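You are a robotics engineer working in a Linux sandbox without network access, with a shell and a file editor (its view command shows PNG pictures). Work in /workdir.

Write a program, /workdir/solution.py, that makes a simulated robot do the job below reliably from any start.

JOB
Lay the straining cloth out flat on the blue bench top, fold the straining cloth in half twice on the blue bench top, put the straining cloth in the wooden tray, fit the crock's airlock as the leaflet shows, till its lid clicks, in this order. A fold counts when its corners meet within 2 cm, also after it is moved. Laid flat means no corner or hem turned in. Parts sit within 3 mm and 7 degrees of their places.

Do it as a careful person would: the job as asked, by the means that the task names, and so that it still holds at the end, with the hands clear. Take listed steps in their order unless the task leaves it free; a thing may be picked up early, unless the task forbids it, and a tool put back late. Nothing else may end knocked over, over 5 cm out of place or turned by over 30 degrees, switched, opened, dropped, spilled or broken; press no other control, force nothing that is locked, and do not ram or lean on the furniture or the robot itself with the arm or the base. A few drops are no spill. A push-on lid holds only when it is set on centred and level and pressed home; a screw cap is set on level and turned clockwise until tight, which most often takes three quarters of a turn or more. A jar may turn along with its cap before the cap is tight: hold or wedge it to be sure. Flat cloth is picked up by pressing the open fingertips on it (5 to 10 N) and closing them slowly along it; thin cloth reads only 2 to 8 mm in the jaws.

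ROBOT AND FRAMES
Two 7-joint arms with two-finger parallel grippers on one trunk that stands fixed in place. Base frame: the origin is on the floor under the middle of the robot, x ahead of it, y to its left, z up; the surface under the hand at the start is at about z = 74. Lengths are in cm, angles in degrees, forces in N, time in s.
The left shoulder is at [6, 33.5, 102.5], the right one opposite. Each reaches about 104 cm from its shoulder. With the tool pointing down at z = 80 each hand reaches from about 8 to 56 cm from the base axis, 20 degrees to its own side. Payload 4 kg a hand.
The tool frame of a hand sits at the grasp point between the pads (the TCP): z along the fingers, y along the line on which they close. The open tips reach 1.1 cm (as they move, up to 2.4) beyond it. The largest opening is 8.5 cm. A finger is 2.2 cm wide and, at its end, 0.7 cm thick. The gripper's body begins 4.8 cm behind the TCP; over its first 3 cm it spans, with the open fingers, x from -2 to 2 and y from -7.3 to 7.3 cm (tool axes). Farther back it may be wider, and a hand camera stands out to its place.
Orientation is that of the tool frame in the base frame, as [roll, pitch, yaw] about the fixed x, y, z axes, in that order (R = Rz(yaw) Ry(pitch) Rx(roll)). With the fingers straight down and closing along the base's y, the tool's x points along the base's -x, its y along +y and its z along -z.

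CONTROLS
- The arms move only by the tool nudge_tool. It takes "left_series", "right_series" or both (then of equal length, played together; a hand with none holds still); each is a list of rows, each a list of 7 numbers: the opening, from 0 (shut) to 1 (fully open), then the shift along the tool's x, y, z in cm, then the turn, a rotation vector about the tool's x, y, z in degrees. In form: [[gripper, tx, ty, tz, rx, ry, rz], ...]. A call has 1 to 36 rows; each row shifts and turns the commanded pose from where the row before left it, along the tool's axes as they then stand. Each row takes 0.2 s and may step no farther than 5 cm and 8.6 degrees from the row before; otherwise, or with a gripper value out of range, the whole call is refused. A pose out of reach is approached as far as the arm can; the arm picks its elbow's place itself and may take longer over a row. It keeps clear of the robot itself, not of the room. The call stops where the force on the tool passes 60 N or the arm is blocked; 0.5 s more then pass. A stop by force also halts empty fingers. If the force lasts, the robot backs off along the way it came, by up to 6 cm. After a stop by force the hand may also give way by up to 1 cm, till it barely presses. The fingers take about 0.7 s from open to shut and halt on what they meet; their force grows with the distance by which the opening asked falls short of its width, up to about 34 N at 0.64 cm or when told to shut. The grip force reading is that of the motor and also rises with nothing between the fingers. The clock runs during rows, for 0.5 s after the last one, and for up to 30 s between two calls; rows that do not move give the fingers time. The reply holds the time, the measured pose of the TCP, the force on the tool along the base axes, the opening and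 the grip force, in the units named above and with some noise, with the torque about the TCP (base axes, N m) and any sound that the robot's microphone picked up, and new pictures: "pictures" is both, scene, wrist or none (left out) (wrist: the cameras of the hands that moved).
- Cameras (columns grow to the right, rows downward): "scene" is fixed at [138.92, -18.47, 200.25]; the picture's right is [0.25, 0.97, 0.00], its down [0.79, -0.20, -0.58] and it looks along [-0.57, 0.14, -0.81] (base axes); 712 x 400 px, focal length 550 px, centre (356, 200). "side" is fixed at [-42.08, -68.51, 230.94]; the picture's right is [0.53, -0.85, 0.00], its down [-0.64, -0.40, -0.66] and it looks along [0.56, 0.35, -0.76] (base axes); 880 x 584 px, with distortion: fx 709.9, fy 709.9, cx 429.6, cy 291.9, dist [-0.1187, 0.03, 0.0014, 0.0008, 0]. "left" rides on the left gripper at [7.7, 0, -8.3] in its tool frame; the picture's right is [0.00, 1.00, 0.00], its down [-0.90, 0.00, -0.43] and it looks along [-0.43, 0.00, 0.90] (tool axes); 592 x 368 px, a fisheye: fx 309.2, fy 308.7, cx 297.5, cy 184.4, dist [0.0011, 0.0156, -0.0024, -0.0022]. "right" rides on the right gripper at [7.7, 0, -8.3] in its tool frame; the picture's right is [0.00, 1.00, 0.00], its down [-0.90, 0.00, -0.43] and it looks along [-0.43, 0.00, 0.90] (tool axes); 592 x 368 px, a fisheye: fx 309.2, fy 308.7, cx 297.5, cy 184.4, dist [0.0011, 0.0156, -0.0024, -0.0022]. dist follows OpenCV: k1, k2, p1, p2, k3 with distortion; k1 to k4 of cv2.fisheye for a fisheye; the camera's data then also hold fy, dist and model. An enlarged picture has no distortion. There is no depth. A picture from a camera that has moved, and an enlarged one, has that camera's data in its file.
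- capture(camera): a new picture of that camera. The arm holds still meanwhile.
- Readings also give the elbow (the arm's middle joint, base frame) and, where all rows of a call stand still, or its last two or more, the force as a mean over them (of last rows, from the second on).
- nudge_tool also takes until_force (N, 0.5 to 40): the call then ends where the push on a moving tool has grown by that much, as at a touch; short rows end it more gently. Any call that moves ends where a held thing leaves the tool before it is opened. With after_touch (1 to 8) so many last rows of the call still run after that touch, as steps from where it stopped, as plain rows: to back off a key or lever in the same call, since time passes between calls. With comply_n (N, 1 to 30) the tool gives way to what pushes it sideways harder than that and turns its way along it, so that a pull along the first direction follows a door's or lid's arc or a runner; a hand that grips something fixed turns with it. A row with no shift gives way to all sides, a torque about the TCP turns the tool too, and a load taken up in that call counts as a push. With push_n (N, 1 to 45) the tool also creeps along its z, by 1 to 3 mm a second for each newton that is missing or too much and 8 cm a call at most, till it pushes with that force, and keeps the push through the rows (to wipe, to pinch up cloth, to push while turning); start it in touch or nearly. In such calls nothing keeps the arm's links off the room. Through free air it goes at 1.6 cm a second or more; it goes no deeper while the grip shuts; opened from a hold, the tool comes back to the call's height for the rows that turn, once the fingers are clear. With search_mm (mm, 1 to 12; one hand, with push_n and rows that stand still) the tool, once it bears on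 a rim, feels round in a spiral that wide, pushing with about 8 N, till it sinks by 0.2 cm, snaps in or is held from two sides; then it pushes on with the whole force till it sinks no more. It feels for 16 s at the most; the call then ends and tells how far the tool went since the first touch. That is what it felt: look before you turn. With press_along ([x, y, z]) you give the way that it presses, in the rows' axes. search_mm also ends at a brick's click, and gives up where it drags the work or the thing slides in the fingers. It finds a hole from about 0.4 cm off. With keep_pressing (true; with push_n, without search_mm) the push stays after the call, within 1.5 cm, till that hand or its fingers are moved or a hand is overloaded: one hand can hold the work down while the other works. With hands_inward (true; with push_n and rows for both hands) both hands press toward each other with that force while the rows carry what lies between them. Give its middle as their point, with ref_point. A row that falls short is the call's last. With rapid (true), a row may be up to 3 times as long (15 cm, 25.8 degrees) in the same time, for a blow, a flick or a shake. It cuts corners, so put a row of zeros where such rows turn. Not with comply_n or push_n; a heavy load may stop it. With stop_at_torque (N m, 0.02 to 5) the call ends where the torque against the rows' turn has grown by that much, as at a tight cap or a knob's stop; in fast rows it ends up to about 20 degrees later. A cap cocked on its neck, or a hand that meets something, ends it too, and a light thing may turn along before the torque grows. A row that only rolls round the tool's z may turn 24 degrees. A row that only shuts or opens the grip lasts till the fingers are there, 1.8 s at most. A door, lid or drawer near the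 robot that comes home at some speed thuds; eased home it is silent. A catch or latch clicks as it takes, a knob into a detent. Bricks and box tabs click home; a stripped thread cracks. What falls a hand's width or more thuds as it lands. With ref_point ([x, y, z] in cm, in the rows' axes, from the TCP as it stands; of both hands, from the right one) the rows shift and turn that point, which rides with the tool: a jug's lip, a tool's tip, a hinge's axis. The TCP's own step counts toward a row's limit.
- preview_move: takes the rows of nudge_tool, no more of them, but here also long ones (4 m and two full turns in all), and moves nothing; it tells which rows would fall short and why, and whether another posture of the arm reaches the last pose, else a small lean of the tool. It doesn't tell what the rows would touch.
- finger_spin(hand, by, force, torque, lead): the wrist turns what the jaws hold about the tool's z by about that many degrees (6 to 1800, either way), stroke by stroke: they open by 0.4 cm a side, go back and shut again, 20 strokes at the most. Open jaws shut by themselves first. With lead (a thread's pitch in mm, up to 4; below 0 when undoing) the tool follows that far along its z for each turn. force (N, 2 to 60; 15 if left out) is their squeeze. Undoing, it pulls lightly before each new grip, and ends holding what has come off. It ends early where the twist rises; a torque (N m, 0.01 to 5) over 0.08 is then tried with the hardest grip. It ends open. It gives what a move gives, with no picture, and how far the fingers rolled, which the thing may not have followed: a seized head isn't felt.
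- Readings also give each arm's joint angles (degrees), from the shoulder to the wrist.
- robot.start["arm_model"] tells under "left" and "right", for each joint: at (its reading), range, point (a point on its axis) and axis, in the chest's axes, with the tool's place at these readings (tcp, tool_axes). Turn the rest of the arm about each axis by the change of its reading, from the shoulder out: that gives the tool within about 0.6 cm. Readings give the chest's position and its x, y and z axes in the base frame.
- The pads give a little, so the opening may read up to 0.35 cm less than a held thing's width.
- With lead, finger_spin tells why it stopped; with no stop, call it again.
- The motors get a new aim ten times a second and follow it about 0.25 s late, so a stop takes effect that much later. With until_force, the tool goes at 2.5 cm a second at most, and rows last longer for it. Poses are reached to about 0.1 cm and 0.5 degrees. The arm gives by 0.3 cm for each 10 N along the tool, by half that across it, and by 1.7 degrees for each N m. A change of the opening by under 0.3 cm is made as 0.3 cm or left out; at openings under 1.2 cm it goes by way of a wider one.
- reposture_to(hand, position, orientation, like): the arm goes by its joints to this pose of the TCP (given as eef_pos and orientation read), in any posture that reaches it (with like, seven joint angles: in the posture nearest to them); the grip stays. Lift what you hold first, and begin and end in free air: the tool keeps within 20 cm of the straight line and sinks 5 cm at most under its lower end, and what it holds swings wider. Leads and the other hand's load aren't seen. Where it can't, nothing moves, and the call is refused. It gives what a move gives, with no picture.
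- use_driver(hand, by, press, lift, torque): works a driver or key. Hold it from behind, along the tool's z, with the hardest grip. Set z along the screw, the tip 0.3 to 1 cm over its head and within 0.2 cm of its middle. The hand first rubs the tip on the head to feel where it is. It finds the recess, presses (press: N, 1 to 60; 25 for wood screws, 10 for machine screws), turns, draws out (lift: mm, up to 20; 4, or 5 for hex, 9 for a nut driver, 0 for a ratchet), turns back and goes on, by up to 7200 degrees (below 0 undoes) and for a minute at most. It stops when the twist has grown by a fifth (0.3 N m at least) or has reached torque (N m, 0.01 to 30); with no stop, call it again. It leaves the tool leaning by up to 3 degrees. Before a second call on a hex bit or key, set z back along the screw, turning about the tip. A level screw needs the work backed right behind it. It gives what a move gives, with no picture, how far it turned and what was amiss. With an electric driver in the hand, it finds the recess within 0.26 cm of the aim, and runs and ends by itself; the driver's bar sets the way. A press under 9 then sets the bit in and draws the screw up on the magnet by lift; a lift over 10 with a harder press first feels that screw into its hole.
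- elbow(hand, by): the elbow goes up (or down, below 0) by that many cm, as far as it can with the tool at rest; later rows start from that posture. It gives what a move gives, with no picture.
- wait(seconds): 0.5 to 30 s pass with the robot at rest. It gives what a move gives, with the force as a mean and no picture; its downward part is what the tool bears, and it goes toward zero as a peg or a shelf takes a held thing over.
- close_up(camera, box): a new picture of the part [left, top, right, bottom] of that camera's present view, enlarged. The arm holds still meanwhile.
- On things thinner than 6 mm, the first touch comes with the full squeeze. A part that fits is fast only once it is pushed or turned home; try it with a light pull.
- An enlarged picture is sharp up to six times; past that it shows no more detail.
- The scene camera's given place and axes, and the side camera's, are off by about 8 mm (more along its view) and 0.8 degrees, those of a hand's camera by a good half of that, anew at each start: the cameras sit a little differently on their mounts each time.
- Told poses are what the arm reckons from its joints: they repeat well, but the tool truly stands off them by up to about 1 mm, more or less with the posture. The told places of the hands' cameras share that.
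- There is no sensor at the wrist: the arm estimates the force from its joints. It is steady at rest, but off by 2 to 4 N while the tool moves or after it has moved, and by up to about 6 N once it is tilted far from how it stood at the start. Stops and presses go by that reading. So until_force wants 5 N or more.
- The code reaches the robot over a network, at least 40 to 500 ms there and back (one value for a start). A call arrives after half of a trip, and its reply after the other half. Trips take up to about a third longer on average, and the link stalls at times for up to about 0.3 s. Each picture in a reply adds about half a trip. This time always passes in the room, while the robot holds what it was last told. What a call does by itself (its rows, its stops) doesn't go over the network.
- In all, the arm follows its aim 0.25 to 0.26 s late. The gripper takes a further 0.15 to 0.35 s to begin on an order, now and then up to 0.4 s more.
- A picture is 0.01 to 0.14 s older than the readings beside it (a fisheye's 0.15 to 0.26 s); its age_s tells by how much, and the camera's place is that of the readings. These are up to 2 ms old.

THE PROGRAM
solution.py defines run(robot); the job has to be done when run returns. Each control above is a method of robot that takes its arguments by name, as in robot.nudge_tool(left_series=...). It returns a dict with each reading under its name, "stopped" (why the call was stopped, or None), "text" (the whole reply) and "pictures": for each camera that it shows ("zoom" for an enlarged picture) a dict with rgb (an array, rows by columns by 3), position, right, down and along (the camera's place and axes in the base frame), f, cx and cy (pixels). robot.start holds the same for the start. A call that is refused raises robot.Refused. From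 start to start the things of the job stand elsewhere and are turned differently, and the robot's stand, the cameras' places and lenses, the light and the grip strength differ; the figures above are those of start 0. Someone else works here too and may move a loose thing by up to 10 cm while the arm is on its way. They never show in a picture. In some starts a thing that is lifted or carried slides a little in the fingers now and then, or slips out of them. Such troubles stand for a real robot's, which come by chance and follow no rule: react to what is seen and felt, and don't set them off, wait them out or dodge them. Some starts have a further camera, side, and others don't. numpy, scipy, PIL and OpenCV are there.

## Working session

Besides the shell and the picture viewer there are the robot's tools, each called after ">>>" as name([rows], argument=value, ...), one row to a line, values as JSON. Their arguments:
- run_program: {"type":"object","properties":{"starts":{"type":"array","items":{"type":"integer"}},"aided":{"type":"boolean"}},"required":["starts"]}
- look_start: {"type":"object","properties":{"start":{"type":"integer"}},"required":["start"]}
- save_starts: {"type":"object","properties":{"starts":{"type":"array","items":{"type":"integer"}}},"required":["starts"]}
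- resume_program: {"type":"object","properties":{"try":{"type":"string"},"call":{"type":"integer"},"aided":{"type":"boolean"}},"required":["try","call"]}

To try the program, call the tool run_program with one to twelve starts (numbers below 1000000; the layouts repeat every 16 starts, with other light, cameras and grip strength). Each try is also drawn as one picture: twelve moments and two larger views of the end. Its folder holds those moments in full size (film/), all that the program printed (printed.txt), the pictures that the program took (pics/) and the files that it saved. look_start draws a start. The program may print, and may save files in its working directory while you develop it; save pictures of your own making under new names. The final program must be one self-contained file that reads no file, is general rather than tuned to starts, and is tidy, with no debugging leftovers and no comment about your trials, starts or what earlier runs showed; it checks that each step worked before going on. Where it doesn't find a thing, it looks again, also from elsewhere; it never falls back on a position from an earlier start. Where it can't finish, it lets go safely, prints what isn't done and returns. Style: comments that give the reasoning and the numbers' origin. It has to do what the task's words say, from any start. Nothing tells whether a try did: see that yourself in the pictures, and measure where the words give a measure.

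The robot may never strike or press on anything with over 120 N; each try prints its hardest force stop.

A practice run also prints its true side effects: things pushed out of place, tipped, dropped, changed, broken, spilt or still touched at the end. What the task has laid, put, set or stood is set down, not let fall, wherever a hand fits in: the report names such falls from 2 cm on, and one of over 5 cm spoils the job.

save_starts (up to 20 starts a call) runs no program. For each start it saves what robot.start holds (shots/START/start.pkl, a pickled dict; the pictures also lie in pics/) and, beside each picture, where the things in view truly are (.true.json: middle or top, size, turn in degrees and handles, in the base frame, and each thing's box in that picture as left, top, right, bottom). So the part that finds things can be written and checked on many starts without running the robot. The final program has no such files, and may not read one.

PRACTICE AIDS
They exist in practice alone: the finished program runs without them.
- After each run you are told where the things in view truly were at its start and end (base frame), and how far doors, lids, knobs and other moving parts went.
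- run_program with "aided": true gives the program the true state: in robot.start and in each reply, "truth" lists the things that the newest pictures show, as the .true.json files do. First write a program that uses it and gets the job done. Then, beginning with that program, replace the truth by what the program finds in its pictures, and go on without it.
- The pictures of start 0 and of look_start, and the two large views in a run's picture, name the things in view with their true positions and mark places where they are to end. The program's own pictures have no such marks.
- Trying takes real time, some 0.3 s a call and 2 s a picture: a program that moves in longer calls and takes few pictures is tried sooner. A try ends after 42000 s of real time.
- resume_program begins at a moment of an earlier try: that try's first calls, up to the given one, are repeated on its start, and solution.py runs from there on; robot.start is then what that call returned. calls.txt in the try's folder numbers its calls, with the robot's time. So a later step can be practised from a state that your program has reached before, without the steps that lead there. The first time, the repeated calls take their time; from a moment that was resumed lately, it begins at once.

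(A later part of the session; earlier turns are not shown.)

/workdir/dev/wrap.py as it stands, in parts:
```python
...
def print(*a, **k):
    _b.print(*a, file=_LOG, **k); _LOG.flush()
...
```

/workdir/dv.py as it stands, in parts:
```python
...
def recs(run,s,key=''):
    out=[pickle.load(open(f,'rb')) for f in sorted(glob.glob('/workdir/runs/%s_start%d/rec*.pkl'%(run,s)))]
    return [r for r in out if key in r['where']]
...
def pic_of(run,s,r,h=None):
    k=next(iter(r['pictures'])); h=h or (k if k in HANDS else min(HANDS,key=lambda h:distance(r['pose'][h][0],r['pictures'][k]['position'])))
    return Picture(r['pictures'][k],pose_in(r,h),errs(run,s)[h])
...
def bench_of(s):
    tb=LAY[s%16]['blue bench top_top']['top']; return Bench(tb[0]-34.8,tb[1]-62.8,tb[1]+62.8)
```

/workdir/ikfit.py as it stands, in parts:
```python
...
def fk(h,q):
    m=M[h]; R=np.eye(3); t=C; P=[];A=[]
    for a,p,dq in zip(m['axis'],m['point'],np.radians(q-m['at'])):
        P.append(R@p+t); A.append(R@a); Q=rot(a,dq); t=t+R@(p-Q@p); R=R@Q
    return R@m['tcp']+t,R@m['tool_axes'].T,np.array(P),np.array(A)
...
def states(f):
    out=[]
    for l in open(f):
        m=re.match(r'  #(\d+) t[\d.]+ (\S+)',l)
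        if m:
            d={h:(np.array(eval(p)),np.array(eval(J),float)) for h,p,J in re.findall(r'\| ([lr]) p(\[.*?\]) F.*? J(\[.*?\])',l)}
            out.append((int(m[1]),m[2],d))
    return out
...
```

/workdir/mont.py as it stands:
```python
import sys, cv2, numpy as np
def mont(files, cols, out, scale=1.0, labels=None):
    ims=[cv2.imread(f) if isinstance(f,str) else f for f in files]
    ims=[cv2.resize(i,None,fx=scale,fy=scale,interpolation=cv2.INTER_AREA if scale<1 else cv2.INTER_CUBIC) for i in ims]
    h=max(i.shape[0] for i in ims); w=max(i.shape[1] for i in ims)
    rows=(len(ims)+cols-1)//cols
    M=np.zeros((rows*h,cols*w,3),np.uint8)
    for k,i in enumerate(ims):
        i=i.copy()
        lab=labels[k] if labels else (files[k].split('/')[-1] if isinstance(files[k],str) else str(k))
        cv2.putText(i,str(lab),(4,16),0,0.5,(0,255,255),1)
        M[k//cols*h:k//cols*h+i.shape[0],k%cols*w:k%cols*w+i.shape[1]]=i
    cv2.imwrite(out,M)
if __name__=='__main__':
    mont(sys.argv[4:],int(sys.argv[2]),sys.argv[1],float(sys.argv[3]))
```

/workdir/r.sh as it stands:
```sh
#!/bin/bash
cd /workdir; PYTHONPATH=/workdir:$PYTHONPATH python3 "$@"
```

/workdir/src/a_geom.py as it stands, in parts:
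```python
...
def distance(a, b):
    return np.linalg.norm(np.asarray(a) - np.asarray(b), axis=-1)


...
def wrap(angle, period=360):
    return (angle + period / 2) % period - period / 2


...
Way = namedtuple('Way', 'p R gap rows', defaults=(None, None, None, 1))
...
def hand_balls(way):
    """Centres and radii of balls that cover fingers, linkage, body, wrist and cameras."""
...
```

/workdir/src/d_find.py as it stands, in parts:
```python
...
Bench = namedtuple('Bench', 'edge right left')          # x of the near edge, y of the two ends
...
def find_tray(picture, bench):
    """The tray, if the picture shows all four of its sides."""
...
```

```bash
cd /workdir; cat > t11.py <<'E'
from ikfit import *
import collections
out=collections.defaultdict(list)
for f in sorted(glob.glob('runs/01[56]_start*/log.txt')):
    s=int(f.split('start')[1].split('/')[0])
    for n,w,d in states(f):
        if 'l' in d:
            q=d['l'][1]; P=fk('left',q)[2]
            out[w.split('<')[0]+'<'+(w.split('<')+[''])[1]].append((P[3][1],f[5:8],s,n,q.tolist(),P[3].round().tolist()))
for k,v in sorted(out.items(),key=lambda kv:-max(kv[1])[0])[:32]:
    v.sort(reverse=True); print(k,len(v),'%.0f'%np.percentile([x[0] for x in v],75),v[0][1:])
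print({s:round(bench_of(s).left+6.5) for s in range(15)})
print({s:round(bench_of(s).edge) for s in range(15)})
E
./r.sh t11.py
```

```text
seat_home<fit 306 29 ('015', 7, 178, [-63.0, 72.0, -87.0, 145.0, 154.0, 76.0, -102.0], [23.0, 69.0, 116.0])
sight<insert 132 32 ('015', 7, 169, [-63.0, 68.0, -87.0, 145.0, 153.0, 73.0, -105.0], [23.0, 68.0, 119.0])
reach_standing<pick 48 38 ('015', 7, 181, [-64.0, 66.0, -86.0, 144.0, 154.0, 71.0, -108.0], [22.0, 68.0, 120.0])
take_corners<face_pass 83 42 ('015', 7, 81, [-54.0, 91.0, -49.0, 124.0, -41.0, 11.0, 69.0], [30.0, 67.0, 102.0])
fit< 95 32 ('015', 7, 153, [-65.0, 62.0, -86.0, 145.0, 152.0, 69.0, -110.0], [21.0, 67.0, 123.0])
insert<fit 293 32 ('015', 7, 161, [-55.0, 74.0, -80.0, 124.0, 158.0, 63.0, -99.0], [28.0, 67.0, 115.0])
put_back<fit 22 38 ('015', 7, 182, [-69.0, 58.0, -94.0, 141.0, 143.0, 63.0, -106.0], [18.0, 66.0, 125.0])
push<seat_home 121 29 ('015', 7, 175, [-54.0, 75.0, -79.0, 123.0, 156.0, 62.0, -98.0], [29.0, 66.0, 114.0])
pick<fit 191 38 ('015', 7, 205, [-49.0, 78.0, -75.0, 70.0, 76.0, 71.0, -18.0], [32.0, 65.0, 112.0])
take_corners<grip_at_edge 2 59 ('015', 4, 107, [-48.0, 123.0, -70.0, 133.0, -44.0, -32.0, 80.0], [29.0, 60.0, 80.0])
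see_things<fit 82 34 ('015', 7, 185, [-56.0, 50.0, -98.0, 74.0, 63.0, 83.0, -26.0], [23.0, 60.0, 130.0])
squeeze<take_corners 7 45 ('015', 4, 109, [-39.0, 118.0, -70.0, 131.0, -31.0, -28.0, 63.0], [34.0, 57.0, 83.0])
rest<lay_down 89 37 ('015', 1, 25, [136.0, -58.0, 74.0, 91.0, 56.0, 103.0, -56.0], [32.0, 57.0, 125.0])
grip<pick 122 37 ('016', 23, 191, [-38.0, 63.0, -22.0, 68.0, -15.0, 50.0, 97.0], [35.0, 56.0, 122.0])
rest<let_go_of_faces 39 35 ('015', 4, 115, [-40.0, 57.0, -102.0, 88.0, -124.0, -101.0, 125.0], [32.0, 56.0, 126.0])
see_tray<move_tray 148 35 ('015', 4, 172, [-41.0, 55.0, -101.0, 88.0, 55.0, 100.0, -54.0], [31.0, 56.0, 127.0])
rest< 36 34 ('015', 4, 174, [-41.0, 55.0, -101.0, 88.0, 55.0, 100.0, -54.0], [31.0, 56.0, 127.0])
see_cloth<lay_flat 187 37 ('015', 4, 163, [-41.0, 55.0, -101.0, 88.0, 55.0, 100.0, -54.0], [31.0, 56.0, 127.0])
come_over<reach_standing 75 37 ('016', 23, 187, [-37.0, 55.0, -21.0, 66.0, -15.0, 59.0, 93.0], [33.0, 54.0, 127.0])
face_pass<lay_flat 30 42 ('016', 22, 70, [-31.0, 67.0, -87.0, 126.0, -134.0, -12.0, 29.0], [38.0, 54.0, 120.0])
fold<fold_twice 45 35 ('015', 4, 111, [-27.0, 88.0, -96.0, 96.0, -122.0, -41.0, 25.0], [43.0, 53.0, 105.0])
face_pass<open_further 16 49 ('015', 10, 57, [-31.0, 61.0, -66.0, 129.0, -50.0, 9.0, -45.0], [37.0, 53.0, 123.0])
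put_in_tray<put_cloth_away 3 45 ('016', 22, 183, [-29.0, 59.0, -90.0, 123.0, -119.0, -13.0, 23.0], [37.0, 51.0, 125.0])
survey< 49 39 ('016', 20, 1, [132.0, -36.0, 105.0, 76.0, 11.0, 84.0, 69.0], [23.0, 50.0, 137.0])
rest<survey 2 46 ('016', 20, 2, [132.0, -36.0, 105.0, 76.0, 11.0, 84.0, 69.0], [23.0, 50.0, 137.0])
lay_down<lay_flat 18 35 ('015', 11, 64, [-22.0, 97.0, -69.0, 140.0, -7.0, -43.0, 20.0], [44.0, 50.0, 98.0])
grip<shift_part 19 40 ('016', 20, 39, [-20.0, 63.0, -22.0, 58.0, 22.0, 62.0, 104.0], [41.0, 46.0, 122.0])
come_over<shift_part 24 37 ('016', 20, 36, [-20.0, 57.0, -23.0, 53.0, 20.0, 73.0, 106.0], [39.0, 46.0, 126.0])
let_go_of_faces<put_in_tray 2 42 ('016', 22, 190, [-12.0, 76.0, -96.0, 75.0, -114.0, -74.0, 116.0], [46.0, 43.0, 113.0])
lift_elbow<come_over 2 41 ('016', 28, 105, [-44.0, 18.0, -36.0, 97.0, -4.0, 63.0, 72.0], [15.0, 42.0, 143.0])
lift_elbow<rest 1 39 ('016', 29, 81, [-23.0, 21.0, -34.0, 92.0, 11.0, 69.0, -14.0], [19.0, 39.0, 142.0])
lay_down<put_cloth_away 23 34 ('016', 23, 39, [-23.0, 20.0, -28.0, 85.0, 9.0, 78.0, -6.0], [19.0, 39.0, 142.0])
{0: 59, 1: 69, 2: 64, 3: 64, 4: 69, 5: 69, 6: 69, 7: 74, 8: 59, 9: 59, 10: 69, 11: 54, 12: 59, 13: 64, 14: 64}
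{0: 37, 1: 32, 2: 37, 3: 37, 4: 37, 5: 37, 6: 32, 7: 42, 8: 37, 9: 37, 10: 37, 11: 32, 12: 42, 13: 32, 14: 42}
```

```bash
cd /workdir; grep -h -B1 -A0 "other arm" runs/016_start*/log.txt | cut -c1-420 | head -40; grep -c "other arm" runs/016_start*/log.txt
```

```text
  #204 t522.0 slide<quarter_turn<fold_twice | l p[45.2, -26.5, 76.6] F[1, 3, 7] g0.00/33 J[65, 64, 19, 53, -18, 55, -94] | r p[75.0, -18.8, 76.7] F[1, -1, 5] g0.00/26 J[11, 69, 12, 40, -21, 70, 45]
  #205 t524.3 slide<quarter_turn<fold_twice | l p[44.7, -26.6, 78.5] F[1, 1, 0] g0.00/33 J[65, 63, 19, 53, -17, 57, -94] | r p[75.7, -18.5, 79.9] F[-1, 0, 2] g0.00/26 J[4, 70, -15, 33, 6, 76, 35] | left hand out of reach, approached as far as the arm can: row 2 (row 2: the arm would meet the other arm; short by 1.4 cm and 0.0 degrees)
--
  #103 t262.8 slide<quarter_turn<fold_twice | l p[45.0, -21.5, 76.6] F[1, 2, 7] g0.00/25 J[63, 58, 17, 67, -18, 46, -89] | r p[74.9, -13.8, 76.7] F[0, -2, 7] g0.00/25 J[15, 69, 10, 41, -20, 67, 42]
  #104 t264.6 slide<quarter_turn<fold_twice | l p[43.4, -21.7, 80.6] F[0, 0, -1] g0.00/26 J[65, 54, 18, 68, -17, 50, -90] | r p[76.6, -13.2, 82.1] F[-1, 0, 1] g0.00/25 J[12, 70, 2, 27, -11, 78, 36] | left hand out of reach, approached as far as the arm can: row 3 (row 3: the arm would meet the other arm; short by 1.4 cm and 0.0 degrees)
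--
PEEK slid TRUE [[79.6, -7.9, 74.1], [80.3, -9.8, 74.1], [41.4, -9.6, 74.1], [40.7, -9.4, 74.2]] top 75.8 open 0.5
  #106 t267.9 see_cloth<see<quarter_turn | l p[43.4, -21.7, 84.8] F[0, -1, -1] g0.00/25 J[56, 51, 0, 65, 3, 54, -102] | r p[73.5, -13.8, 89.3] F[0, 1, 1] g0.00/25 J[12, 60, 1, 37, -10, 78, 36] | left hand out of reach, approached as far as the arm can: row 2 (row 2: the arm would meet the other arm; short by 3.3 cm and 0.0 degrees)
  #107 t269.6 rest<see_cloth<see | l p[43.3, -21.6, 89.6] F[0, -1, 0] g8.47/0 J[56, 48, 0, 62, 2, 60, -102] | r p[70.9, -14.4, 95.1] F[0, -1, 0] g8.47/0 J[12, 53, 1, 42, -10, 81, 36] | left hand out of reach, approached as far as the arm can: row 2 (row 2: the arm would meet the other arm; short by 3.7 cm and 0.0 degrees)
  #108 t270.7 rest<see_cloth<see | l p[43.3, -21.7, 90.8] F[-2, -1, 0] g8.47/0 J[56, 47, 0, 61, 2, 62, -102] | left hand out of reach, approached as far as the arm can: row 1 (row 1: the arm would meet the other arm; short by 3.0 cm and 0.0 degrees)
--
PEEK slid TRUE [[73.9, -3.4, 74.2], [74.0, -3.6, 74.1], [35.3, -3.9, 74.3], [34.6, -3.7, 74.4]] top 74.7 open 0.51
  #113 t290.3 see_cloth<see<quarter_turn | l p[37.5, -16.8, 90.1] F[2, 1, 0] g0.00/24 J[72, 39, 23, 81, -16, 54, -91] | r p[66.8, -9.9, 92.8] F[0, -1, -1] g0.00/24 J[20, 54, 11, 44, -18, 84, 34] | left hand out of reach, approached as far as the arm can: row 3 (row 3: the arm would meet the other arm; short by 2.6 cm and 0.0 degrees)
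  #114 t291.8 rest<see_cloth<see | l p[37.5, -16.8, 91.8] F[0, 1, -1] g8.52/0 J[72, 38, 24, 80, -16, 55, -92] | r p[65.9, -10.3, 95.4] F[0, 0, 1] g8.52/0 J[20, 51, 11, 44, -17, 87, 33] | left hand out of reach, approached as far as the arm can: row 1 (row 1: the arm would meet the other arm; short by 2.3 cm and 0.0 degrees)
  #115 t292.8 rest<see_cloth<see | l p[37.5, -16.8, 91.9] F[0, 1, -1] g8.52/0 J[72, 38, 24, 79, -16, 56, -92] | left hand out of reach, approached as far as the arm can: row 1 (row 1: the arm would meet the other arm; short by 2.9 cm and 0.0 degrees)
--
SIDES [('near', 13.6), ('right', 6.3), ('left', 13.7), ('far', 11.0)]
  #78 t203.3 pinch<pinch_pass<pinch_best_side | l p[47.4, -32.1, 98.4] F[0, -1, 1] g5.00/0 J[48, 55, -40, 44, 45, 65, -33] | r p[70.5, -37.9, 98.2] F[-2, 0, -1] g5.04/0 J[3, 48, 0, 47, 15, 82, -79] | left hand out of reach, approached as far as the arm can: row 21 (row 21: the arm would meet the other arm; short by 1.2 cm and 1.0 degrees) | head pan, tilt: [-5.1, 54.1]
--
SIDES [('near', 13.7), ('right', 9.3), ('left', 13.7), ('far', 10.9)]
  #86 t221.9 pinch<pinch_pass<pinch_best_side | l p[47.2, -32.2, 98.4] F[0, 0, -1] g5.00/0 J[50, 54, -31, 45, 38, 63, -31] | r p[70.5, -37.7, 98.2] F[-3, -1, -1] g5.00/0 J[3, 48, 0, 47, 15, 82, -80] | left hand out of reach, approached as far as the arm can: row 21 (row 21: the arm would meet the other arm; short by 1.2 cm and 1.0 degrees) | head pan, tilt: [-5.1, 54.1]
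--
PEEK slid TRUE [[74.6, -9.1, 74.1], [74.9, -11.1, 74.1], [36.0, -9.0, 74.1], [35.3, -8.8, 74.4]] top 75.8 open 0.51
  #166 t421.7 see_cloth<see<quarter_turn | l p[37.6, -21.6, 88.2] F[0, 0, -1] g0.00/29 J[84, 51, 48, 72, -39, 63, -80] | r p[68.6, -14.7, 89.2] F[0, 0, 1] g0.00/29 J[15, 58, 8, 41, -15, 85, 36] | left hand out of reach, approached as far as the arm can: row 2 (row 2: the arm would meet the other arm; short by 1.0 cm and 0.0 degrees) | head pan, tilt: [-5.1, 54.1]
  #167 t423.0 rest<see_cloth<see | l p[37.6, -21.6, 89.8] F[0, 1, 1] g8.50/0 J[84, 50, 48, 71, -38, 64, -81] | r p[67.4, -14.9, 92.1] F[-1, -1, 1] g8.50/0 J[14, 55, 7, 43, -14, 86, 36] | left hand out of reach, approached as far as the arm can: row 1 (row 1: the arm would meet the other arm; short by 1.6 cm and 0.0 degrees) | head pan, tilt: [-5.1, 54.1]
  #168 t423.8 rest<see_cloth<see | l p[37.6, -21.5, 90.1] F[0, 0, 0] g8.50/0 J[84, 50, 48, 71, -38, 65, -81] | left hand out of reach, approached as far as the arm can: row 1 (row 1: the arm would meet the other arm; short by 3.8 cm and 0.0 degrees) | head pan, tilt: [-5.1, 54.1]
--
  #119 t284.0 slide<quarter_turn<fold_twice | l p[45.1, -23.7, 76.6] F[3, 5, 3] g0.00/24 J[66, 61, 22, 61, -22, 51, -89] | r p[70.1, -14.2, 76.6] F[-1, -3, 7] g0.00/18 J[15, 68, 8, 43, -17, 74, 40]
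  #120 t285.9 slide<quarter_turn<fold_twice | l p[44.0, -24.0, 79.4] F[1, 0, 0] g0.00/24 J[67, 59, 22, 61, -21, 54, -91] | r p[70.8, -13.6, 79.8] F[0, 0, 0] g0.00/19 J[11, 68, -5, 37, -4, 79, 34] | left hand out of reach, approached as far as the arm can: row 2 (row 2: the arm would meet the other arm; short by 0.5 cm and 0.0 degrees)
--
PEEK slid TRUE [[73.5, -8.1, 74.1], [40.4, -10.5, 74.4], [40.4, -11.7, 74.1], [74.1, -10.4, 74.1]] top 75.7 open 0.49
  #122 t287.5 see_cloth<see<quarter_turn | l p[43.8, -23.7, 86.2] F[-2, 0, -1] g0.00/25 J[67, 54, 24, 58, -20, 61, -92] | r p[68.1, -14.3, 88.0] F[1, 1, 1] g0.00/19 J[11, 58, -6, 43, -4, 82, 33] | left hand out of reach, approached as far as the arm can: row 2 (row 2: the arm would meet the other arm; short by 1.4 cm and 0.0 degrees)
  #123 t289.0 rest<see_cloth<see | l p[43.8, -23.7, 88.0] F[-2, 1, 0] g8.51/0 J[67, 53, 24, 58, -19, 63, -92] | r p[67.2, -14.5, 91.2] F[1, 0, -1] g8.48/0 J[11, 56, -6, 43, -4, 85, 32] | left hand out of reach, approached as far as the arm can: row 1 (row 1: the arm would meet the other arm; short by 2.2 cm and 0.0 degrees)
  #124 t289.9 rest<see_cloth<see | l p[43.8, -23.6, 88.5] F[-2, 2, -2] g8.51/0 J[67, 52, 24, 57, -19, 64, -92] | left hand out of reach, approached as far as the arm can: row 1 (row 1: the arm would meet the other arm; short by 2.8 cm and 0.0 degrees)
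runs/016_start16/log.txt:1
runs/016_start17/log.txt:0
runs/016_start18/log.txt:4
runs/016_start20/log.txt:0
runs/016_start21/log.txt:0
runs/016_start22/log.txt:3
runs/016_start23/log.txt:0
runs/016_start25/log.txt:0
runs/016_start27/log.txt:0
runs/016_start28/log.txt:0
runs/016_start29/log.txt:5
runs/016_start31/log.txt:4
```

```bash
cd /workdir; cat > t12.py <<'E'
from ikfit import *
def balls(h,q):
    p,R,P,A=fk(h,q); c,r=hand_balls(Way(p,R,3))
    pts=[P[1]+(P[3]-P[1])*k for k in np.linspace(0,1,8)]+[P[3]+(P[5]-P[3])*k for k in np.linspace(0,1,7)]
    return np.r_[c,pts],np.r_[r,[5]*15]
res=[]
for f in sorted(glob.glob('runs/016_start*/log.txt')):
    s=int(f.split('start')[1].split('/')[0]); last={}
    L={int(m[1]):l for l in open(f) for m in [re.match(r'  #(\d+) t',l)] if m}
    for n,w,d in states(f):
        last.update(d)
        if d and len(last)==2:
            (a,ra),(b,rb)=balls('left',last['l'][1]),balls('right',last['r'][1])
            G=distance(a[:,None],b[None])-ra[:,None]-rb[None]; i,j=np.unravel_index(G.argmin(),G.shape)
            res.append((round(G.min(),1),s,n,w[:30],i,j,'STOP' if 'other arm' in L[n] else ''))
res.sort()
for r in res[:40]: print(r)
print([r for r in res if r[-1]])
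E
./r.sh t12.py
```

```text
(np.float64(-1.7), 29, 164, 'slide<quarter_turn<fold_twice', np.int64(32), np.int64(23), '')
(np.float64(-1.6), 29, 166, 'see_cloth<see<quarter_turn', np.int64(32), np.int64(24), 'STOP')
(np.float64(-0.9), 16, 204, 'slide<quarter_turn<fold_twice', np.int64(32), np.int64(24), '')
(np.float64(-0.9), 29, 167, 'rest<see_cloth<see', np.int64(32), np.int64(24), 'STOP')
(np.float64(-0.9), 29, 168, 'rest<see_cloth<see', np.int64(32), np.int64(24), 'STOP')
(np.float64(-0.8), 31, 120, 'slide<quarter_turn<fold_twice', np.int64(32), np.int64(24), 'STOP')
(np.float64(-0.6), 18, 104, 'slide<quarter_turn<fold_twice', np.int64(32), np.int64(24), 'STOP')
(np.float64(-0.3), 31, 124, 'rest<see_cloth<see', np.int64(32), np.int64(27), 'STOP')
(np.float64(-0.1), 31, 119, 'slide<quarter_turn<fold_twice', np.int64(32), np.int64(24), '')
(np.float64(-0.0), 31, 122, 'see_cloth<see<quarter_turn', np.int64(32), np.int64(24), 'STOP')
(np.float64(0.3), 29, 78, 'pinch<pinch_pass<pinch_best_si', np.int64(32), np.int64(25), 'STOP')
(np.float64(0.5), 31, 123, 'rest<see_cloth<see', np.int64(32), np.int64(24), 'STOP')
(np.float64(0.6), 16, 205, 'slide<quarter_turn<fold_twice', np.int64(32), np.int64(24), 'STOP')
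(np.float64(0.8), 18, 108, 'rest<see_cloth<see', np.int64(32), np.int64(27), 'STOP')
(np.float64(0.8), 29, 86, 'pinch<pinch_pass<pinch_best_si', np.int64(32), np.int64(25), 'STOP')
(np.float64(0.9), 17, 24, 'pinch<pinch_pass<pinch_best_si', np.int64(11), np.int64(15), '')
(np.float64(1.0), 18, 103, 'slide<quarter_turn<fold_twice', np.int64(32), np.int64(24), '')
(np.float64(1.0), 22, 113, 'see_cloth<see<quarter_turn', np.int64(32), np.int64(24), 'STOP')
(np.float64(1.1), 22, 111, 'slide<quarter_turn<fold_twice', np.int64(32), np.int64(24), '')
(np.float64(1.2), 18, 115, 'slide<slide_to_edge<at_edge', np.int64(0), np.int64(5), '')
(np.float64(1.2), 25, 23, 'pinch<pinch_pass<pinch_best_si', np.int64(15), np.int64(15), '')
(np.float64(1.2), 25, 24, 'pinch<pinch_pass<pinch_best_si', np.int64(15), np.int64(15), '')
(np.float64(1.2), 25, 25, 'squeeze<pinch<pinch_pass', np.int64(15), np.int64(15), '')
(np.float64(1.2), 25, 37, 'pinch<pinch_pass<pinch_best_si', np.int64(32), np.int64(32), '')
(np.float64(1.2), 25, 38, 'pinch<pinch_pass<pinch_best_si', np.int64(32), np.int64(32), '')
(np.float64(1.2), 25, 39, 'squeeze<pinch<pinch_pass', np.int64(32), np.int64(32), '')
(np.float64(1.3), 17, 23, 'pinch<pinch_pass<pinch_best_si', np.int64(12), np.int64(17), '')
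(np.float64(1.3), 18, 106, 'see_cloth<see<quarter_turn', np.int64(32), np.int64(24), 'STOP')
(np.float64(1.5), 22, 115, 'rest<see_cloth<see', np.int64(32), np.int64(24), 'STOP')
(np.float64(1.6), 18, 107, 'rest<see_cloth<see', np.int64(32), np.int64(27), 'STOP')
(np.float64(1.7), 22, 122, 'slide<slide_to_edge<at_edge', np.int64(0), np.int64(5), '')
(np.float64(1.7), 29, 163, 'slide<quarter_turn<fold_twice', np.int64(32), np.int64(23), '')
(np.float64(1.8), 22, 114, 'rest<see_cloth<see', np.int64(32), np.int64(24), 'STOP')
(np.float64(2.0), 18, 23, 'pinch<pinch_pass<pinch_best_si', np.int64(15), np.int64(15), '')
(np.float64(2.0), 18, 24, 'pinch<pinch_pass<pinch_best_si', np.int64(15), np.int64(15), '')
(np.float64(2.0), 22, 158, 'slide<slide_to_edge<at_edge', np.int64(0), np.int64(5), '')
(np.float64(2.2), 16, 211, 'slide<slide_to_edge<at_edge', np.int64(0), np.int64(5), '')
(np.float64(2.2), 31, 24, 'pinch<pinch_pass<pinch_best_si', np.int64(15), np.int64(15), '')
(np.float64(2.3), 20, 73, 'come_over<shift_part<put_right', np.int64(32), np.int64(8), '')
(np.float64(2.3), 31, 125, 'rest<see_cloth<see', np.int64(12), np.int64(8), '')
[(np.float64(-1.6), 29, 166, 'see_cloth<see<quarter_turn', np.int64(32), np.int64(24), 'STOP'), (np.float64(-0.9), 29, 167, 'rest<see_cloth<see', np.int64(32), np.int64(24), 'STOP'), (np.float64(-0.9), 29, 168, 'rest<see_cloth<see', np.int64(32), np.int64(24), 'STOP'), (np.float64(-0.8), 31, 120, 'slide<quarter_turn<fold_twice', np.int64(32), np.int64(24), 'STOP'), (np.float64(-0.6), 18, 104, 'slide<quarter_turn<fold_twice', np.int64(32), np.int64(24), 'STOP'), (np.float64(-0.3), 31, 124, 'rest<see_cloth<see', np.int64(32), np.int64(27), 'STOP'), (np.float64(-0.0), 31, 122, 'see_cloth<see<quarter_turn', np.int64(32), np.int64(24), 'STOP'), (np.float64(0.3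), 29, 78, 'pinch<pinch_pass<pinch_best_si', np.int64(32), np.int64(25), 'STOP'), (np.float64(0.5), 31, 123, 'rest<see_cloth<see', np.int64(32), np.int64(24), 'STOP'), (np.float64(0.6), 16, 205, 'slide<quarter_turn<fold_twice', np.int64(32), np.int64(24), 'STOP'), (np.float64(0.8), 18, 108, 'rest<see_cloth<see', np.int64(32), np.int64(27), 'STOP'), (np.float64(0.8), 29, 86, 'pinch<pinch_pass<pinch_best_si', np.int64(32), np.int64(25), 'STOP'), (np.float64(1.0), 22, 113, 'see_cloth<see<quarter_turn', np.int64(32), np.int64(24), 'STOP'), (np.float64(1.3), 18, 106, 'see_cloth<see<quarter_turn', np.int64(32), np.int64(24), 'STOP'), (np.float64(1.5), 22, 115, 'rest<see_cloth<see', np.int64(32), np.int64(24), 'STOP'), (np.float64(1.6), 18, 107, 'rest<see_cloth<see', np.int64(32), np.int64(27), 'STOP'), (np.float64(1.8), 22, 114, 'rest<see_cloth<see', np.int64(32), np.int64(24), 'STOP')]
```

```bash
cd /workdir; cat > t9.py <<'E'
from dv import *
import re
np.set_printoptions(precision=1,suppress=True)
E=[]
for run in ('016',):
  for f in sorted(glob.glob('runs/%s_start*'%run)):
    s=int(f.split('start')[1]); m=re.search(r'Bench\(edge=np.float64\((.*?)\), right=np.float64\((.*?)\), left=np.float64\((.*?)\)',open(f+'/log.txt').read())
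    if not m: continue
    b=Bench(*map(float,m.groups()))
    for r in recs(run,s,'see_tray')[:7]:
        p=pic_of(run,s,r); t=find_tray(p,b); T=r['truth'].get('wooden tray_top',{}); 
        print(s,r['n'],t and (t.centre-T['top'][:2],round(wrap(t.angle-T['yaw'],90),1),t.size), np.array(T.get('top'))[:2]-b[:2],T['yaw'],T['size'])
E
./r.sh t9.py
```

```text
16 10 (array([ 0.3, -0. ]), np.float64(-0.5), array([26.8, 25.8])) [28. 36.] -82.0 [24.4, 25.4]
16 17 (array([-0.4,  1.2]), np.float64(0.0), array([25.3, 25.1])) [54.5 12.5] -90.0 [24.4, 25.4]
16 238 (array([-0.5,  1.3]), np.float64(0.0), array([25.1, 25.1])) [54.5 12.5] -90.0 [24.4, 25.4]
16 242 (array([-0.5,  1.2]), np.float64(0.0), array([25.1, 25.1])) [54.5 12.5] -90.0 [24.4, 25.4]
16 249 (array([0.3, 0. ]), np.float64(-0.5), array([26.8, 25.9])) [29.1 35.4] -82.0 [24.4, 25.4]
17 10 (array([0.3, 0.1]), np.float64(-0.5), array([26.8, 25.7])) [24.8 26.9] -85.0 [24.4, 25.4]
17 17 (array([-0.3,  1.1]), np.float64(0.0), array([25.9, 25. ])) [54.6 12.4] -90.0 [24.4, 25.4]
17 247 (array([-0.4,  1.2]), np.float64(0.0), array([25.7, 25. ])) [54.6 12.4] -90.0 [24.4, 25.4]
17 254 (array([0.3, 0.2]), np.float64(0.0), array([26.9, 25.8])) [25.8 26.3] -85.0 [24.4, 25.4]
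18 10 (array([0.4, 0. ]), np.float64(0.5), array([26.8, 25.8])) [23.1 23.6] -63.0 [24.4, 25.4]
18 17 (array([-0.5,  1.1]), np.float64(0.0), array([25.1, 25.1])) [54.6 12.6] -90.0 [24.4, 25.4]
18 150 None [54.6 12.6] -90.0 [24.4, 25.4]
18 152 None [54.6 12.6] -90.0 [24.4, 25.4]
18 154 None [54.6 12.6] -90.0 [24.4, 25.4]
18 158 None [54.6 12.6] -90.0 [24.4, 25.4]
18 160 None [54.6 12.6] -90.0 [24.4, 25.4]
22 10 (array([-0.3,  0.1]), np.float64(0.0), array([26.7, 25.7])) [26.9 32.2] -84.0 [24.4, 25.4]
22 17 (array([-0.9,  1.1]), np.float64(0.0), array([25.6, 25. ])) [55.3 12.4] -90.0 [24.4, 25.4]
22 166 (array([-1. ,  1.1]), np.float64(0.0), array([25.5, 25. ])) [55.3 12.4] -90.0 [24.4, 25.4]
22 173 (array([-0.5,  0.1]), np.float64(0.0), array([26.6, 25.7])) [36.3 51. ] -91.0 [24.4, 25.4]
22 195 (array([-0.4,  0. ]), np.float64(0.0), array([26.6, 25.7])) [36.3 51. ] -91.0 [24.4, 25.4]
22 198 (array([-0.4,  0. ]), np.float64(0.0), array([26.6, 25.7])) [36.3 51. ] -91.0 [24.4, 25.4]
22 205 (array([-0.4,  0.1]), np.float64(0.5), array([26.7, 25.7])) [27.1 32. ] -84.0 [24.4, 25.4]
23 10 (array([0.3, 0.3]), np.float64(-0.5), array([27. , 25.9])) [28.1 26.4] -63.0 [24.4, 25.4]
23 17 None [54.6 12.6] -90.0 [24.4, 25.4]
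23 19 None [54.6 12.6] -90.0 [24.4, 25.4]
23 21 None [54.6 12.6] -90.0 [24.4, 25.4]
23 25 None [54.6 12.6] -90.0 [24.4, 25.4]
23 27 None [54.6 12.6] -90.0 [24.4, 25.4]
23 29 None [54.6 12.6] -90.0 [24.4, 25.4]
25 10 (array([0.3, 0.3]), np.float64(0.0), array([26.8, 25.8])) [26.9 21.3] -71.0 [24.4, 25.4]
25 17 (array([-0.6,  1.4]), np.float64(0.0), array([25.1, 25.1])) [54.6 12.5] -90.0 [24.4, 25.4]
25 266 (array([-0.5,  1.3]), np.float64(0.0), array([25.1, 25.1])) [54.6 12.5] -90.0 [24.4, 25.4]
25 273 (array([0.3, 0.4]), np.float64(0.0), array([26.8, 26. ])) [28.4 21.3] -71.0 [24.4, 25.4]
27 10 (array([0.1, 0.1]), np.float64(0.5), array([26.7, 25.7])) [20.8 34.3] -102.0 [24.4, 25.4]
27 17 (array([-0.6,  1.4]), np.float64(0.0), array([25.5, 25.1])) [54.6 12.2] -90.0 [24.4, 25.4]
27 235 (array([-0.6,  1.5]), np.float64(0.0), array([25.6, 25.1])) [54.6 12.2] -90.0 [24.4, 25.4]
27 237 None [54.6 12.2] -90.0 [24.4, 25.4]
27 239 None [54.6 12.2] -90.0 [24.4, 25.4]
28 10 (array([0.1, 0.2]), np.float64(0.0), array([26.7, 25.7])) [31.6 29.5] -89.0 [24.4, 25.4]
28 17 None [54.9 12.6] -90.0 [24.4, 25.4]
28 19 None [54.9 12.6] -90.0 [24.4, 25.4]
28 21 None [54.9 12.6] -90.0 [24.4, 25.4]
28 25 None [54.9 12.6] -90.0 [24.4, 25.4]
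28 27 None [54.9 12.6] -90.0 [24.4, 25.4]
28 29 None [54.9 12.6] -90.0 [24.4, 25.4]
29 10 (array([0.3, 0.2]), np.float64(0.0), array([26.8, 25.7])) [30.1 27.1] -105.0 [24.4, 25.4]
29 17 (array([-0.4,  1.3]), np.float64(0.0), array([25.7, 25.1])) [54.6 12.4] -90.0 [24.4, 25.4]
29 211 (array([-0.3,  1.3]), np.float64(0.0), array([25.8, 25.1])) [54.6 12.4] -90.0 [24.4, 25.4]
29 268 (array([-0.3,  1.2]), np.float64(0.0), array([25.7, 25.1])) [54.6 12.4] -90.0 [24.4, 25.4]
29 275 (array([0.2, 0.3]), np.float64(-0.5), array([26.7, 25.8])) [30.8 26.6] -104.0 [24.4, 25.4]
31 10 (array([0., 0.]), np.float64(0.0), array([26.7, 25.7])) [26.1 28.7] -110.0 [24.4, 25.4]
31 17 (array([-0.7,  1.1]), np.float64(0.0), array([25.4, 25.1])) [54.8 12.5] -90.0 [24.4, 25.4]
31 166 None [55.5 12.1] -91.0 [24.4, 25.4]
31 168 None [55.5 12.1] -91.0 [24.4, 25.4]
31 170 None [55.5 12.1] -91.0 [24.4, 25.4]
31 174 None [55.5 12.1] -91.0 [24.4, 25.4]
31 176 None [55.5 12.1] -91.0 [24.4, 25.4]
```

```bash
cd /workdir; cat st.py; python3 st.py bung | cut -c1-200 | tail -60
```

```text
import re,glob,numpy as np,sys
np.set_printoptions(precision=2,suppress=True,linewidth=200)
name=sys.argv[1]
for f in sorted(glob.glob('runs/01[56]_start*/log.txt')):
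    L=open(f).read().split('\n'); first=True
    for i,l in enumerate(L):
        if l.startswith('ROUND') and name in l and "'free'" in l and 'sight' in L[i-1]:
            nums=lambda s:np.array([float(x) for x in re.findall(r'-?\d+\.?\d*',s)])
            g=nums(re.search(r'guess (\[.*?\])',l)[1]); got=nums(re.search(r'got (\[.*?\])',l)[1]); fr=nums(re.search(r"'free', array\((\[.*?\])",l)[1])
            t=re.search(r"\[\('.*?', (\[.*?\]), (\[.*?\]), (\d+)",l); T=np.r_[nums(t[1])[:2],nums(t[2])[1]]
            sup=re.search(r"\] (\d\.\d\d) \('free'.*?\), (\d\.\d+)\)",l)
            nxt=next((x for x in L[i:i+8] if x.startswith('sunk')),'')
            print(f[5:16],'guess',g-T,'got',got-T,'free',fr-T,sup[1],sup[2],'tilt',t[3],nxt[:15])
015_start0/ guess [-0.09  0.07  0.  ] got [-0.07  0.05  0.  ] free [-0.18  0.04 -0.21] 0.73 0.79 tilt 0 sunk bung 0.59 
015_start0/ guess [-0.04  0.08 -0.02] got [ 0.    0.15 -0.02] free [-0.15  0.11 -0.29] 0.71 0.81 tilt 0 sunk bung 0.75 
015_start1/ guess [-0.07  0.02 -0.01] got [-0.03 -0.06 -0.01] free [-0.24 -0.06 -0.39] 0.76 0.79 tilt 0 sunk bung 1.37 
015_start10 guess [-0.16  0.    0.02] got [-0.31  0.02 -0.42] free [-0.31  0.02 -0.42] 0.79 0.79 tilt 0 sunk bung 0.44 
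015_start10 guess [-0.28  0.06 -0.47] got [-0.31  0.02 -0.47] free [-0.28  0.02 -0.4 ] 0.78 0.78 tilt 0 sunk bung 0.44 
015_start10 guess [-0.28  0.   -0.41] got [-0.26  0.03 -0.41] free [-0.26  0.03 -0.41] 0.78 0.78 tilt 0 sunk bung 0.44 
015_start10 guess [-0.29  0.01 -0.51] got [-0.31  0.02 -0.51] free [-0.3   0.02 -0.49] 0.79 0.79 tilt 0 sunk bung 0.82 
015_start11 guess [-0.22  0.06  0.04] got [-0.33  0.04 -0.38] free [-0.33  0.04 -0.38] 0.75 0.75 tilt 0 sunk bung 1.04 
015_start14 guess [-0.01 -0.07  0.03] got [ 0.   -0.13  0.03] free [-0.11 -0.11 -0.18] 0.76 0.77 tilt 0 sunk bung 0.64 
015_start2/ guess [-0.08 -0.01 -0.03] got [-0.09 -0.06 -0.03] free [-0.2  -0.07 -0.28] 0.76 0.81 tilt 0 sunk bung 0.8 [
015_start3/ guess [-0.06 -0.03 -0.06] got [-0.12  0.   -0.06] free [-0.25 -0.01 -0.32] 0.73 0.8 tilt 0 sunk bung 1.57 
015_start4/ guess [-0.08 -0.01  0.01] got [-0.09 -0.06  0.01] free [-0.22 -0.05 -0.26] 0.74 0.82 tilt 0 sunk bung 1.0 [
015_start5/ guess [-0.18  0.02  0.03] got [-0.07 -0.08  0.03] free [-0.18 -0.03 -0.2 ] 0.76 0.8 tilt 0 sunk bung 1.6 [
015_start6/ guess [ 0.03 -0.08  0.03] got [-0.06 -0.14  0.03] free [-0.14 -0.14 -0.12] 0.79 0.81 tilt 0 sunk bung 1.48 
015_start7/ guess [-0.07 -0.01  0.03] got [-0.31 -0.01 -0.41] free [-0.31 -0.01 -0.41] 0.78 0.78 tilt 0 sunk bung 0.77 
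015_start8/ guess [-0.03  0.07 -0.04] got [-0.07  0.02 -0.04] free [-0.15  0.02 -0.17] 0.80 0.8 tilt 0 sunk bung 0.83 
016_start16 guess [-0.18  0.03 -0.05] got [-0.15  0.   -0.05] free [-0.27  0.   -0.29] 0.73 0.78 tilt 0 sunk bung 0.53 
016_start16 guess [-0.07 -0.06 -0.01] got [-0.26 -0.07 -0.35] free [-0.26 -0.07 -0.35] 0.78 0.78 tilt 0 sunk bung 0.34 
016_start16 guess [-0.26 -0.04 -0.33] got [-0.25 -0.04 -0.33] free [-0.21 -0.04 -0.27] 0.77 0.78 tilt 0 sunk bung 0.36 
016_start16 guess [-0.32 -0.04 -0.38] got [-0.32  0.   -0.38] free [-0.27  0.   -0.29] 0.78 0.78 tilt 0 sunk bung 0.94 
016_start17 guess [-0.04 -0.02  0.15] got [-0.05 -0.09 -0.23] free [-0.05 -0.09 -0.23] 0.81 0.81 tilt 2 sunk bung 1.68 
016_start18 guess [ 0.01 -0.06  0.03] got [-0.3  -0.05 -0.47] free [-0.3  -0.05 -0.47] 0.77 0.77 tilt 0 sunk bung 0.5 [
016_start18 guess [-0.3   0.01 -0.54] got [-0.27 -0.01 -0.54] free [-0.24 -0.01 -0.48] 0.78 0.78 tilt 0 sunk bung 0.52 
016_start18 guess [-0.28 -0.04 -0.51] got [-0.27 -0.03 -0.51] free [-0.24 -0.03 -0.45] 0.77 0.78 tilt 0 sunk bung 0.54 
016_start18 guess [-0.31 -0.05 -0.59] got [-0.37 -0.07 -0.59] free [-0.3  -0.07 -0.46] 0.77 0.78 tilt 0 sunk bung 0.6 [
016_start18 guess [-0.28 -0.01 -0.45] got [-0.26 -0.04 -0.45] free [-0.25 -0.04 -0.43] 0.78 0.78 tilt 0 sunk bung 0.5 [
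016_start18 guess [-0.34 -0.1  -0.5 ] got [-0.34 -0.06 -0.5 ] free [-0.33 -0.06 -0.47] 0.77 0.77 tilt 0 sunk bung 0.54 
016_start18 guess [-0.02 -0.04 -0.03] got [-0.31 -0.04 -0.51] free [-0.31 -0.04 -0.51] 0.78 0.78 tilt 0 sunk bung 0.48 
016_start18 guess [-0.31 -0.04 -0.49] got [-0.29 -0.06 -0.49] free [-0.29 -0.06 -0.49] 0.78 0.78 tilt 0 sunk bung 0.5 [
016_start18 guess [-0.22 -0.07 -0.43] got [-0.25 -0.07 -0.43] free [-0.27 -0.07 -0.46] 0.80 0.8 tilt 0 sunk bung 0.47 
016_start18 guess [-0.33 -0.07 -0.48] got [-0.33 -0.07 -0.48] free [-0.29 -0.07 -0.41] 0.80 0.8 tilt 0 sunk bung 1.06 
016_start22 guess [-0.02  0.07 -0.02] got [-0.12  0.08 -0.02] free [-0.2   0.08 -0.2 ] 0.79 0.82 tilt 0 sunk bung 1.58 
016_start23 guess [-0.06 -0.01  0.01] got [-0.13  0.01  0.01] free [-0.21  0.   -0.16] 0.77 0.79 tilt 0 sunk bung 0.54 
016_start23 guess [-0.11 -0.04 -0.02] got [-0.1  -0.05 -0.02] free [-0.23 -0.05 -0.26] 0.76 0.8 tilt 0 sunk bung 0.6 [
016_start23 guess [-0.13 -0.04  0.04] got [-0.09 -0.04  0.04] free [-0.23 -0.03 -0.21] 0.74 0.79 tilt 0 sunk bung 0.55 
016_start23 guess [-0.01 -0.1  -0.01] got [-0.04 -0.13 -0.01] free [-0.19 -0.13 -0.28] 0.75 0.79 tilt 0 sunk bung 0.61 
016_start25 guess [ 0.01 -0.1   0.05] got [ 0.03 -0.08  0.05] free [-0.08 -0.06 -0.19] 0.72 0.8 tilt 0 sunk bung 0.75 
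016_start27 guess [-0.04  0.02 -0.04] got [-0.09 -0.03 -0.04] free [-0.16 -0.04 -0.17] 0.80 0.81 tilt 0 sunk bung 0.72 
016_start28 guess [-0.09  0.05 -0.03] got [-0.29  0.04 -0.56] free [-0.29  0.04 -0.56] 0.82 0.82 tilt 1 sunk bung 1.73 
016_start29 guess [-0.2  -0.01 -0.02] got [-0.38 -0.05 -0.5 ] free [-0.38 -0.05 -0.5 ] 0.81 0.81 tilt 0 sunk bung 0.47 
016_start29 guess [-0.38 -0.08 -0.44] got [-0.36 -0.08 -0.44] free [-0.37 -0.08 -0.45] 0.81 0.81 tilt 0 sunk bung 0.48 
016_start29 guess [-0.41 -0.08 -0.45] got [-0.44 -0.09 -0.45] free [-0.43 -0.09 -0.43] 0.81 0.81 tilt 0 sunk bung 0.47 
016_start29 guess [-0.39 -0.13 -0.52] got [-0.4  -0.12 -0.52] free [-0.39 -0.12 -0.5 ] 0.81 0.81 tilt 0 
016_start31 guess [ 0.05 -0.01 -0.01] got [-0.21 -0.04 -0.48] free [-0.21 -0.04 -0.48] 0.78 0.78 tilt 0 sunk bung 0.49 
016_start31 guess [-0.25 -0.08 -0.43] got [-0.24 -0.06 -0.43] free [-0.11 -0.06 -0.22] 0.78 0.79 tilt 0 sunk bung 0.48 
016_start31 guess [-0.28  0.06 -0.53] got [-0.27  0.04 -0.53] free [-0.27  0.03 -0.52] 0.75 0.75 tilt 0 sunk bung 0.5 [
016_start31 guess [-0.27 -0.01 -0.48] got [-0.26 -0.01 -0.48] free [-0.12 -0.01 -0.24] 0.77 0.78 tilt 0 sunk bung 1.11 
```

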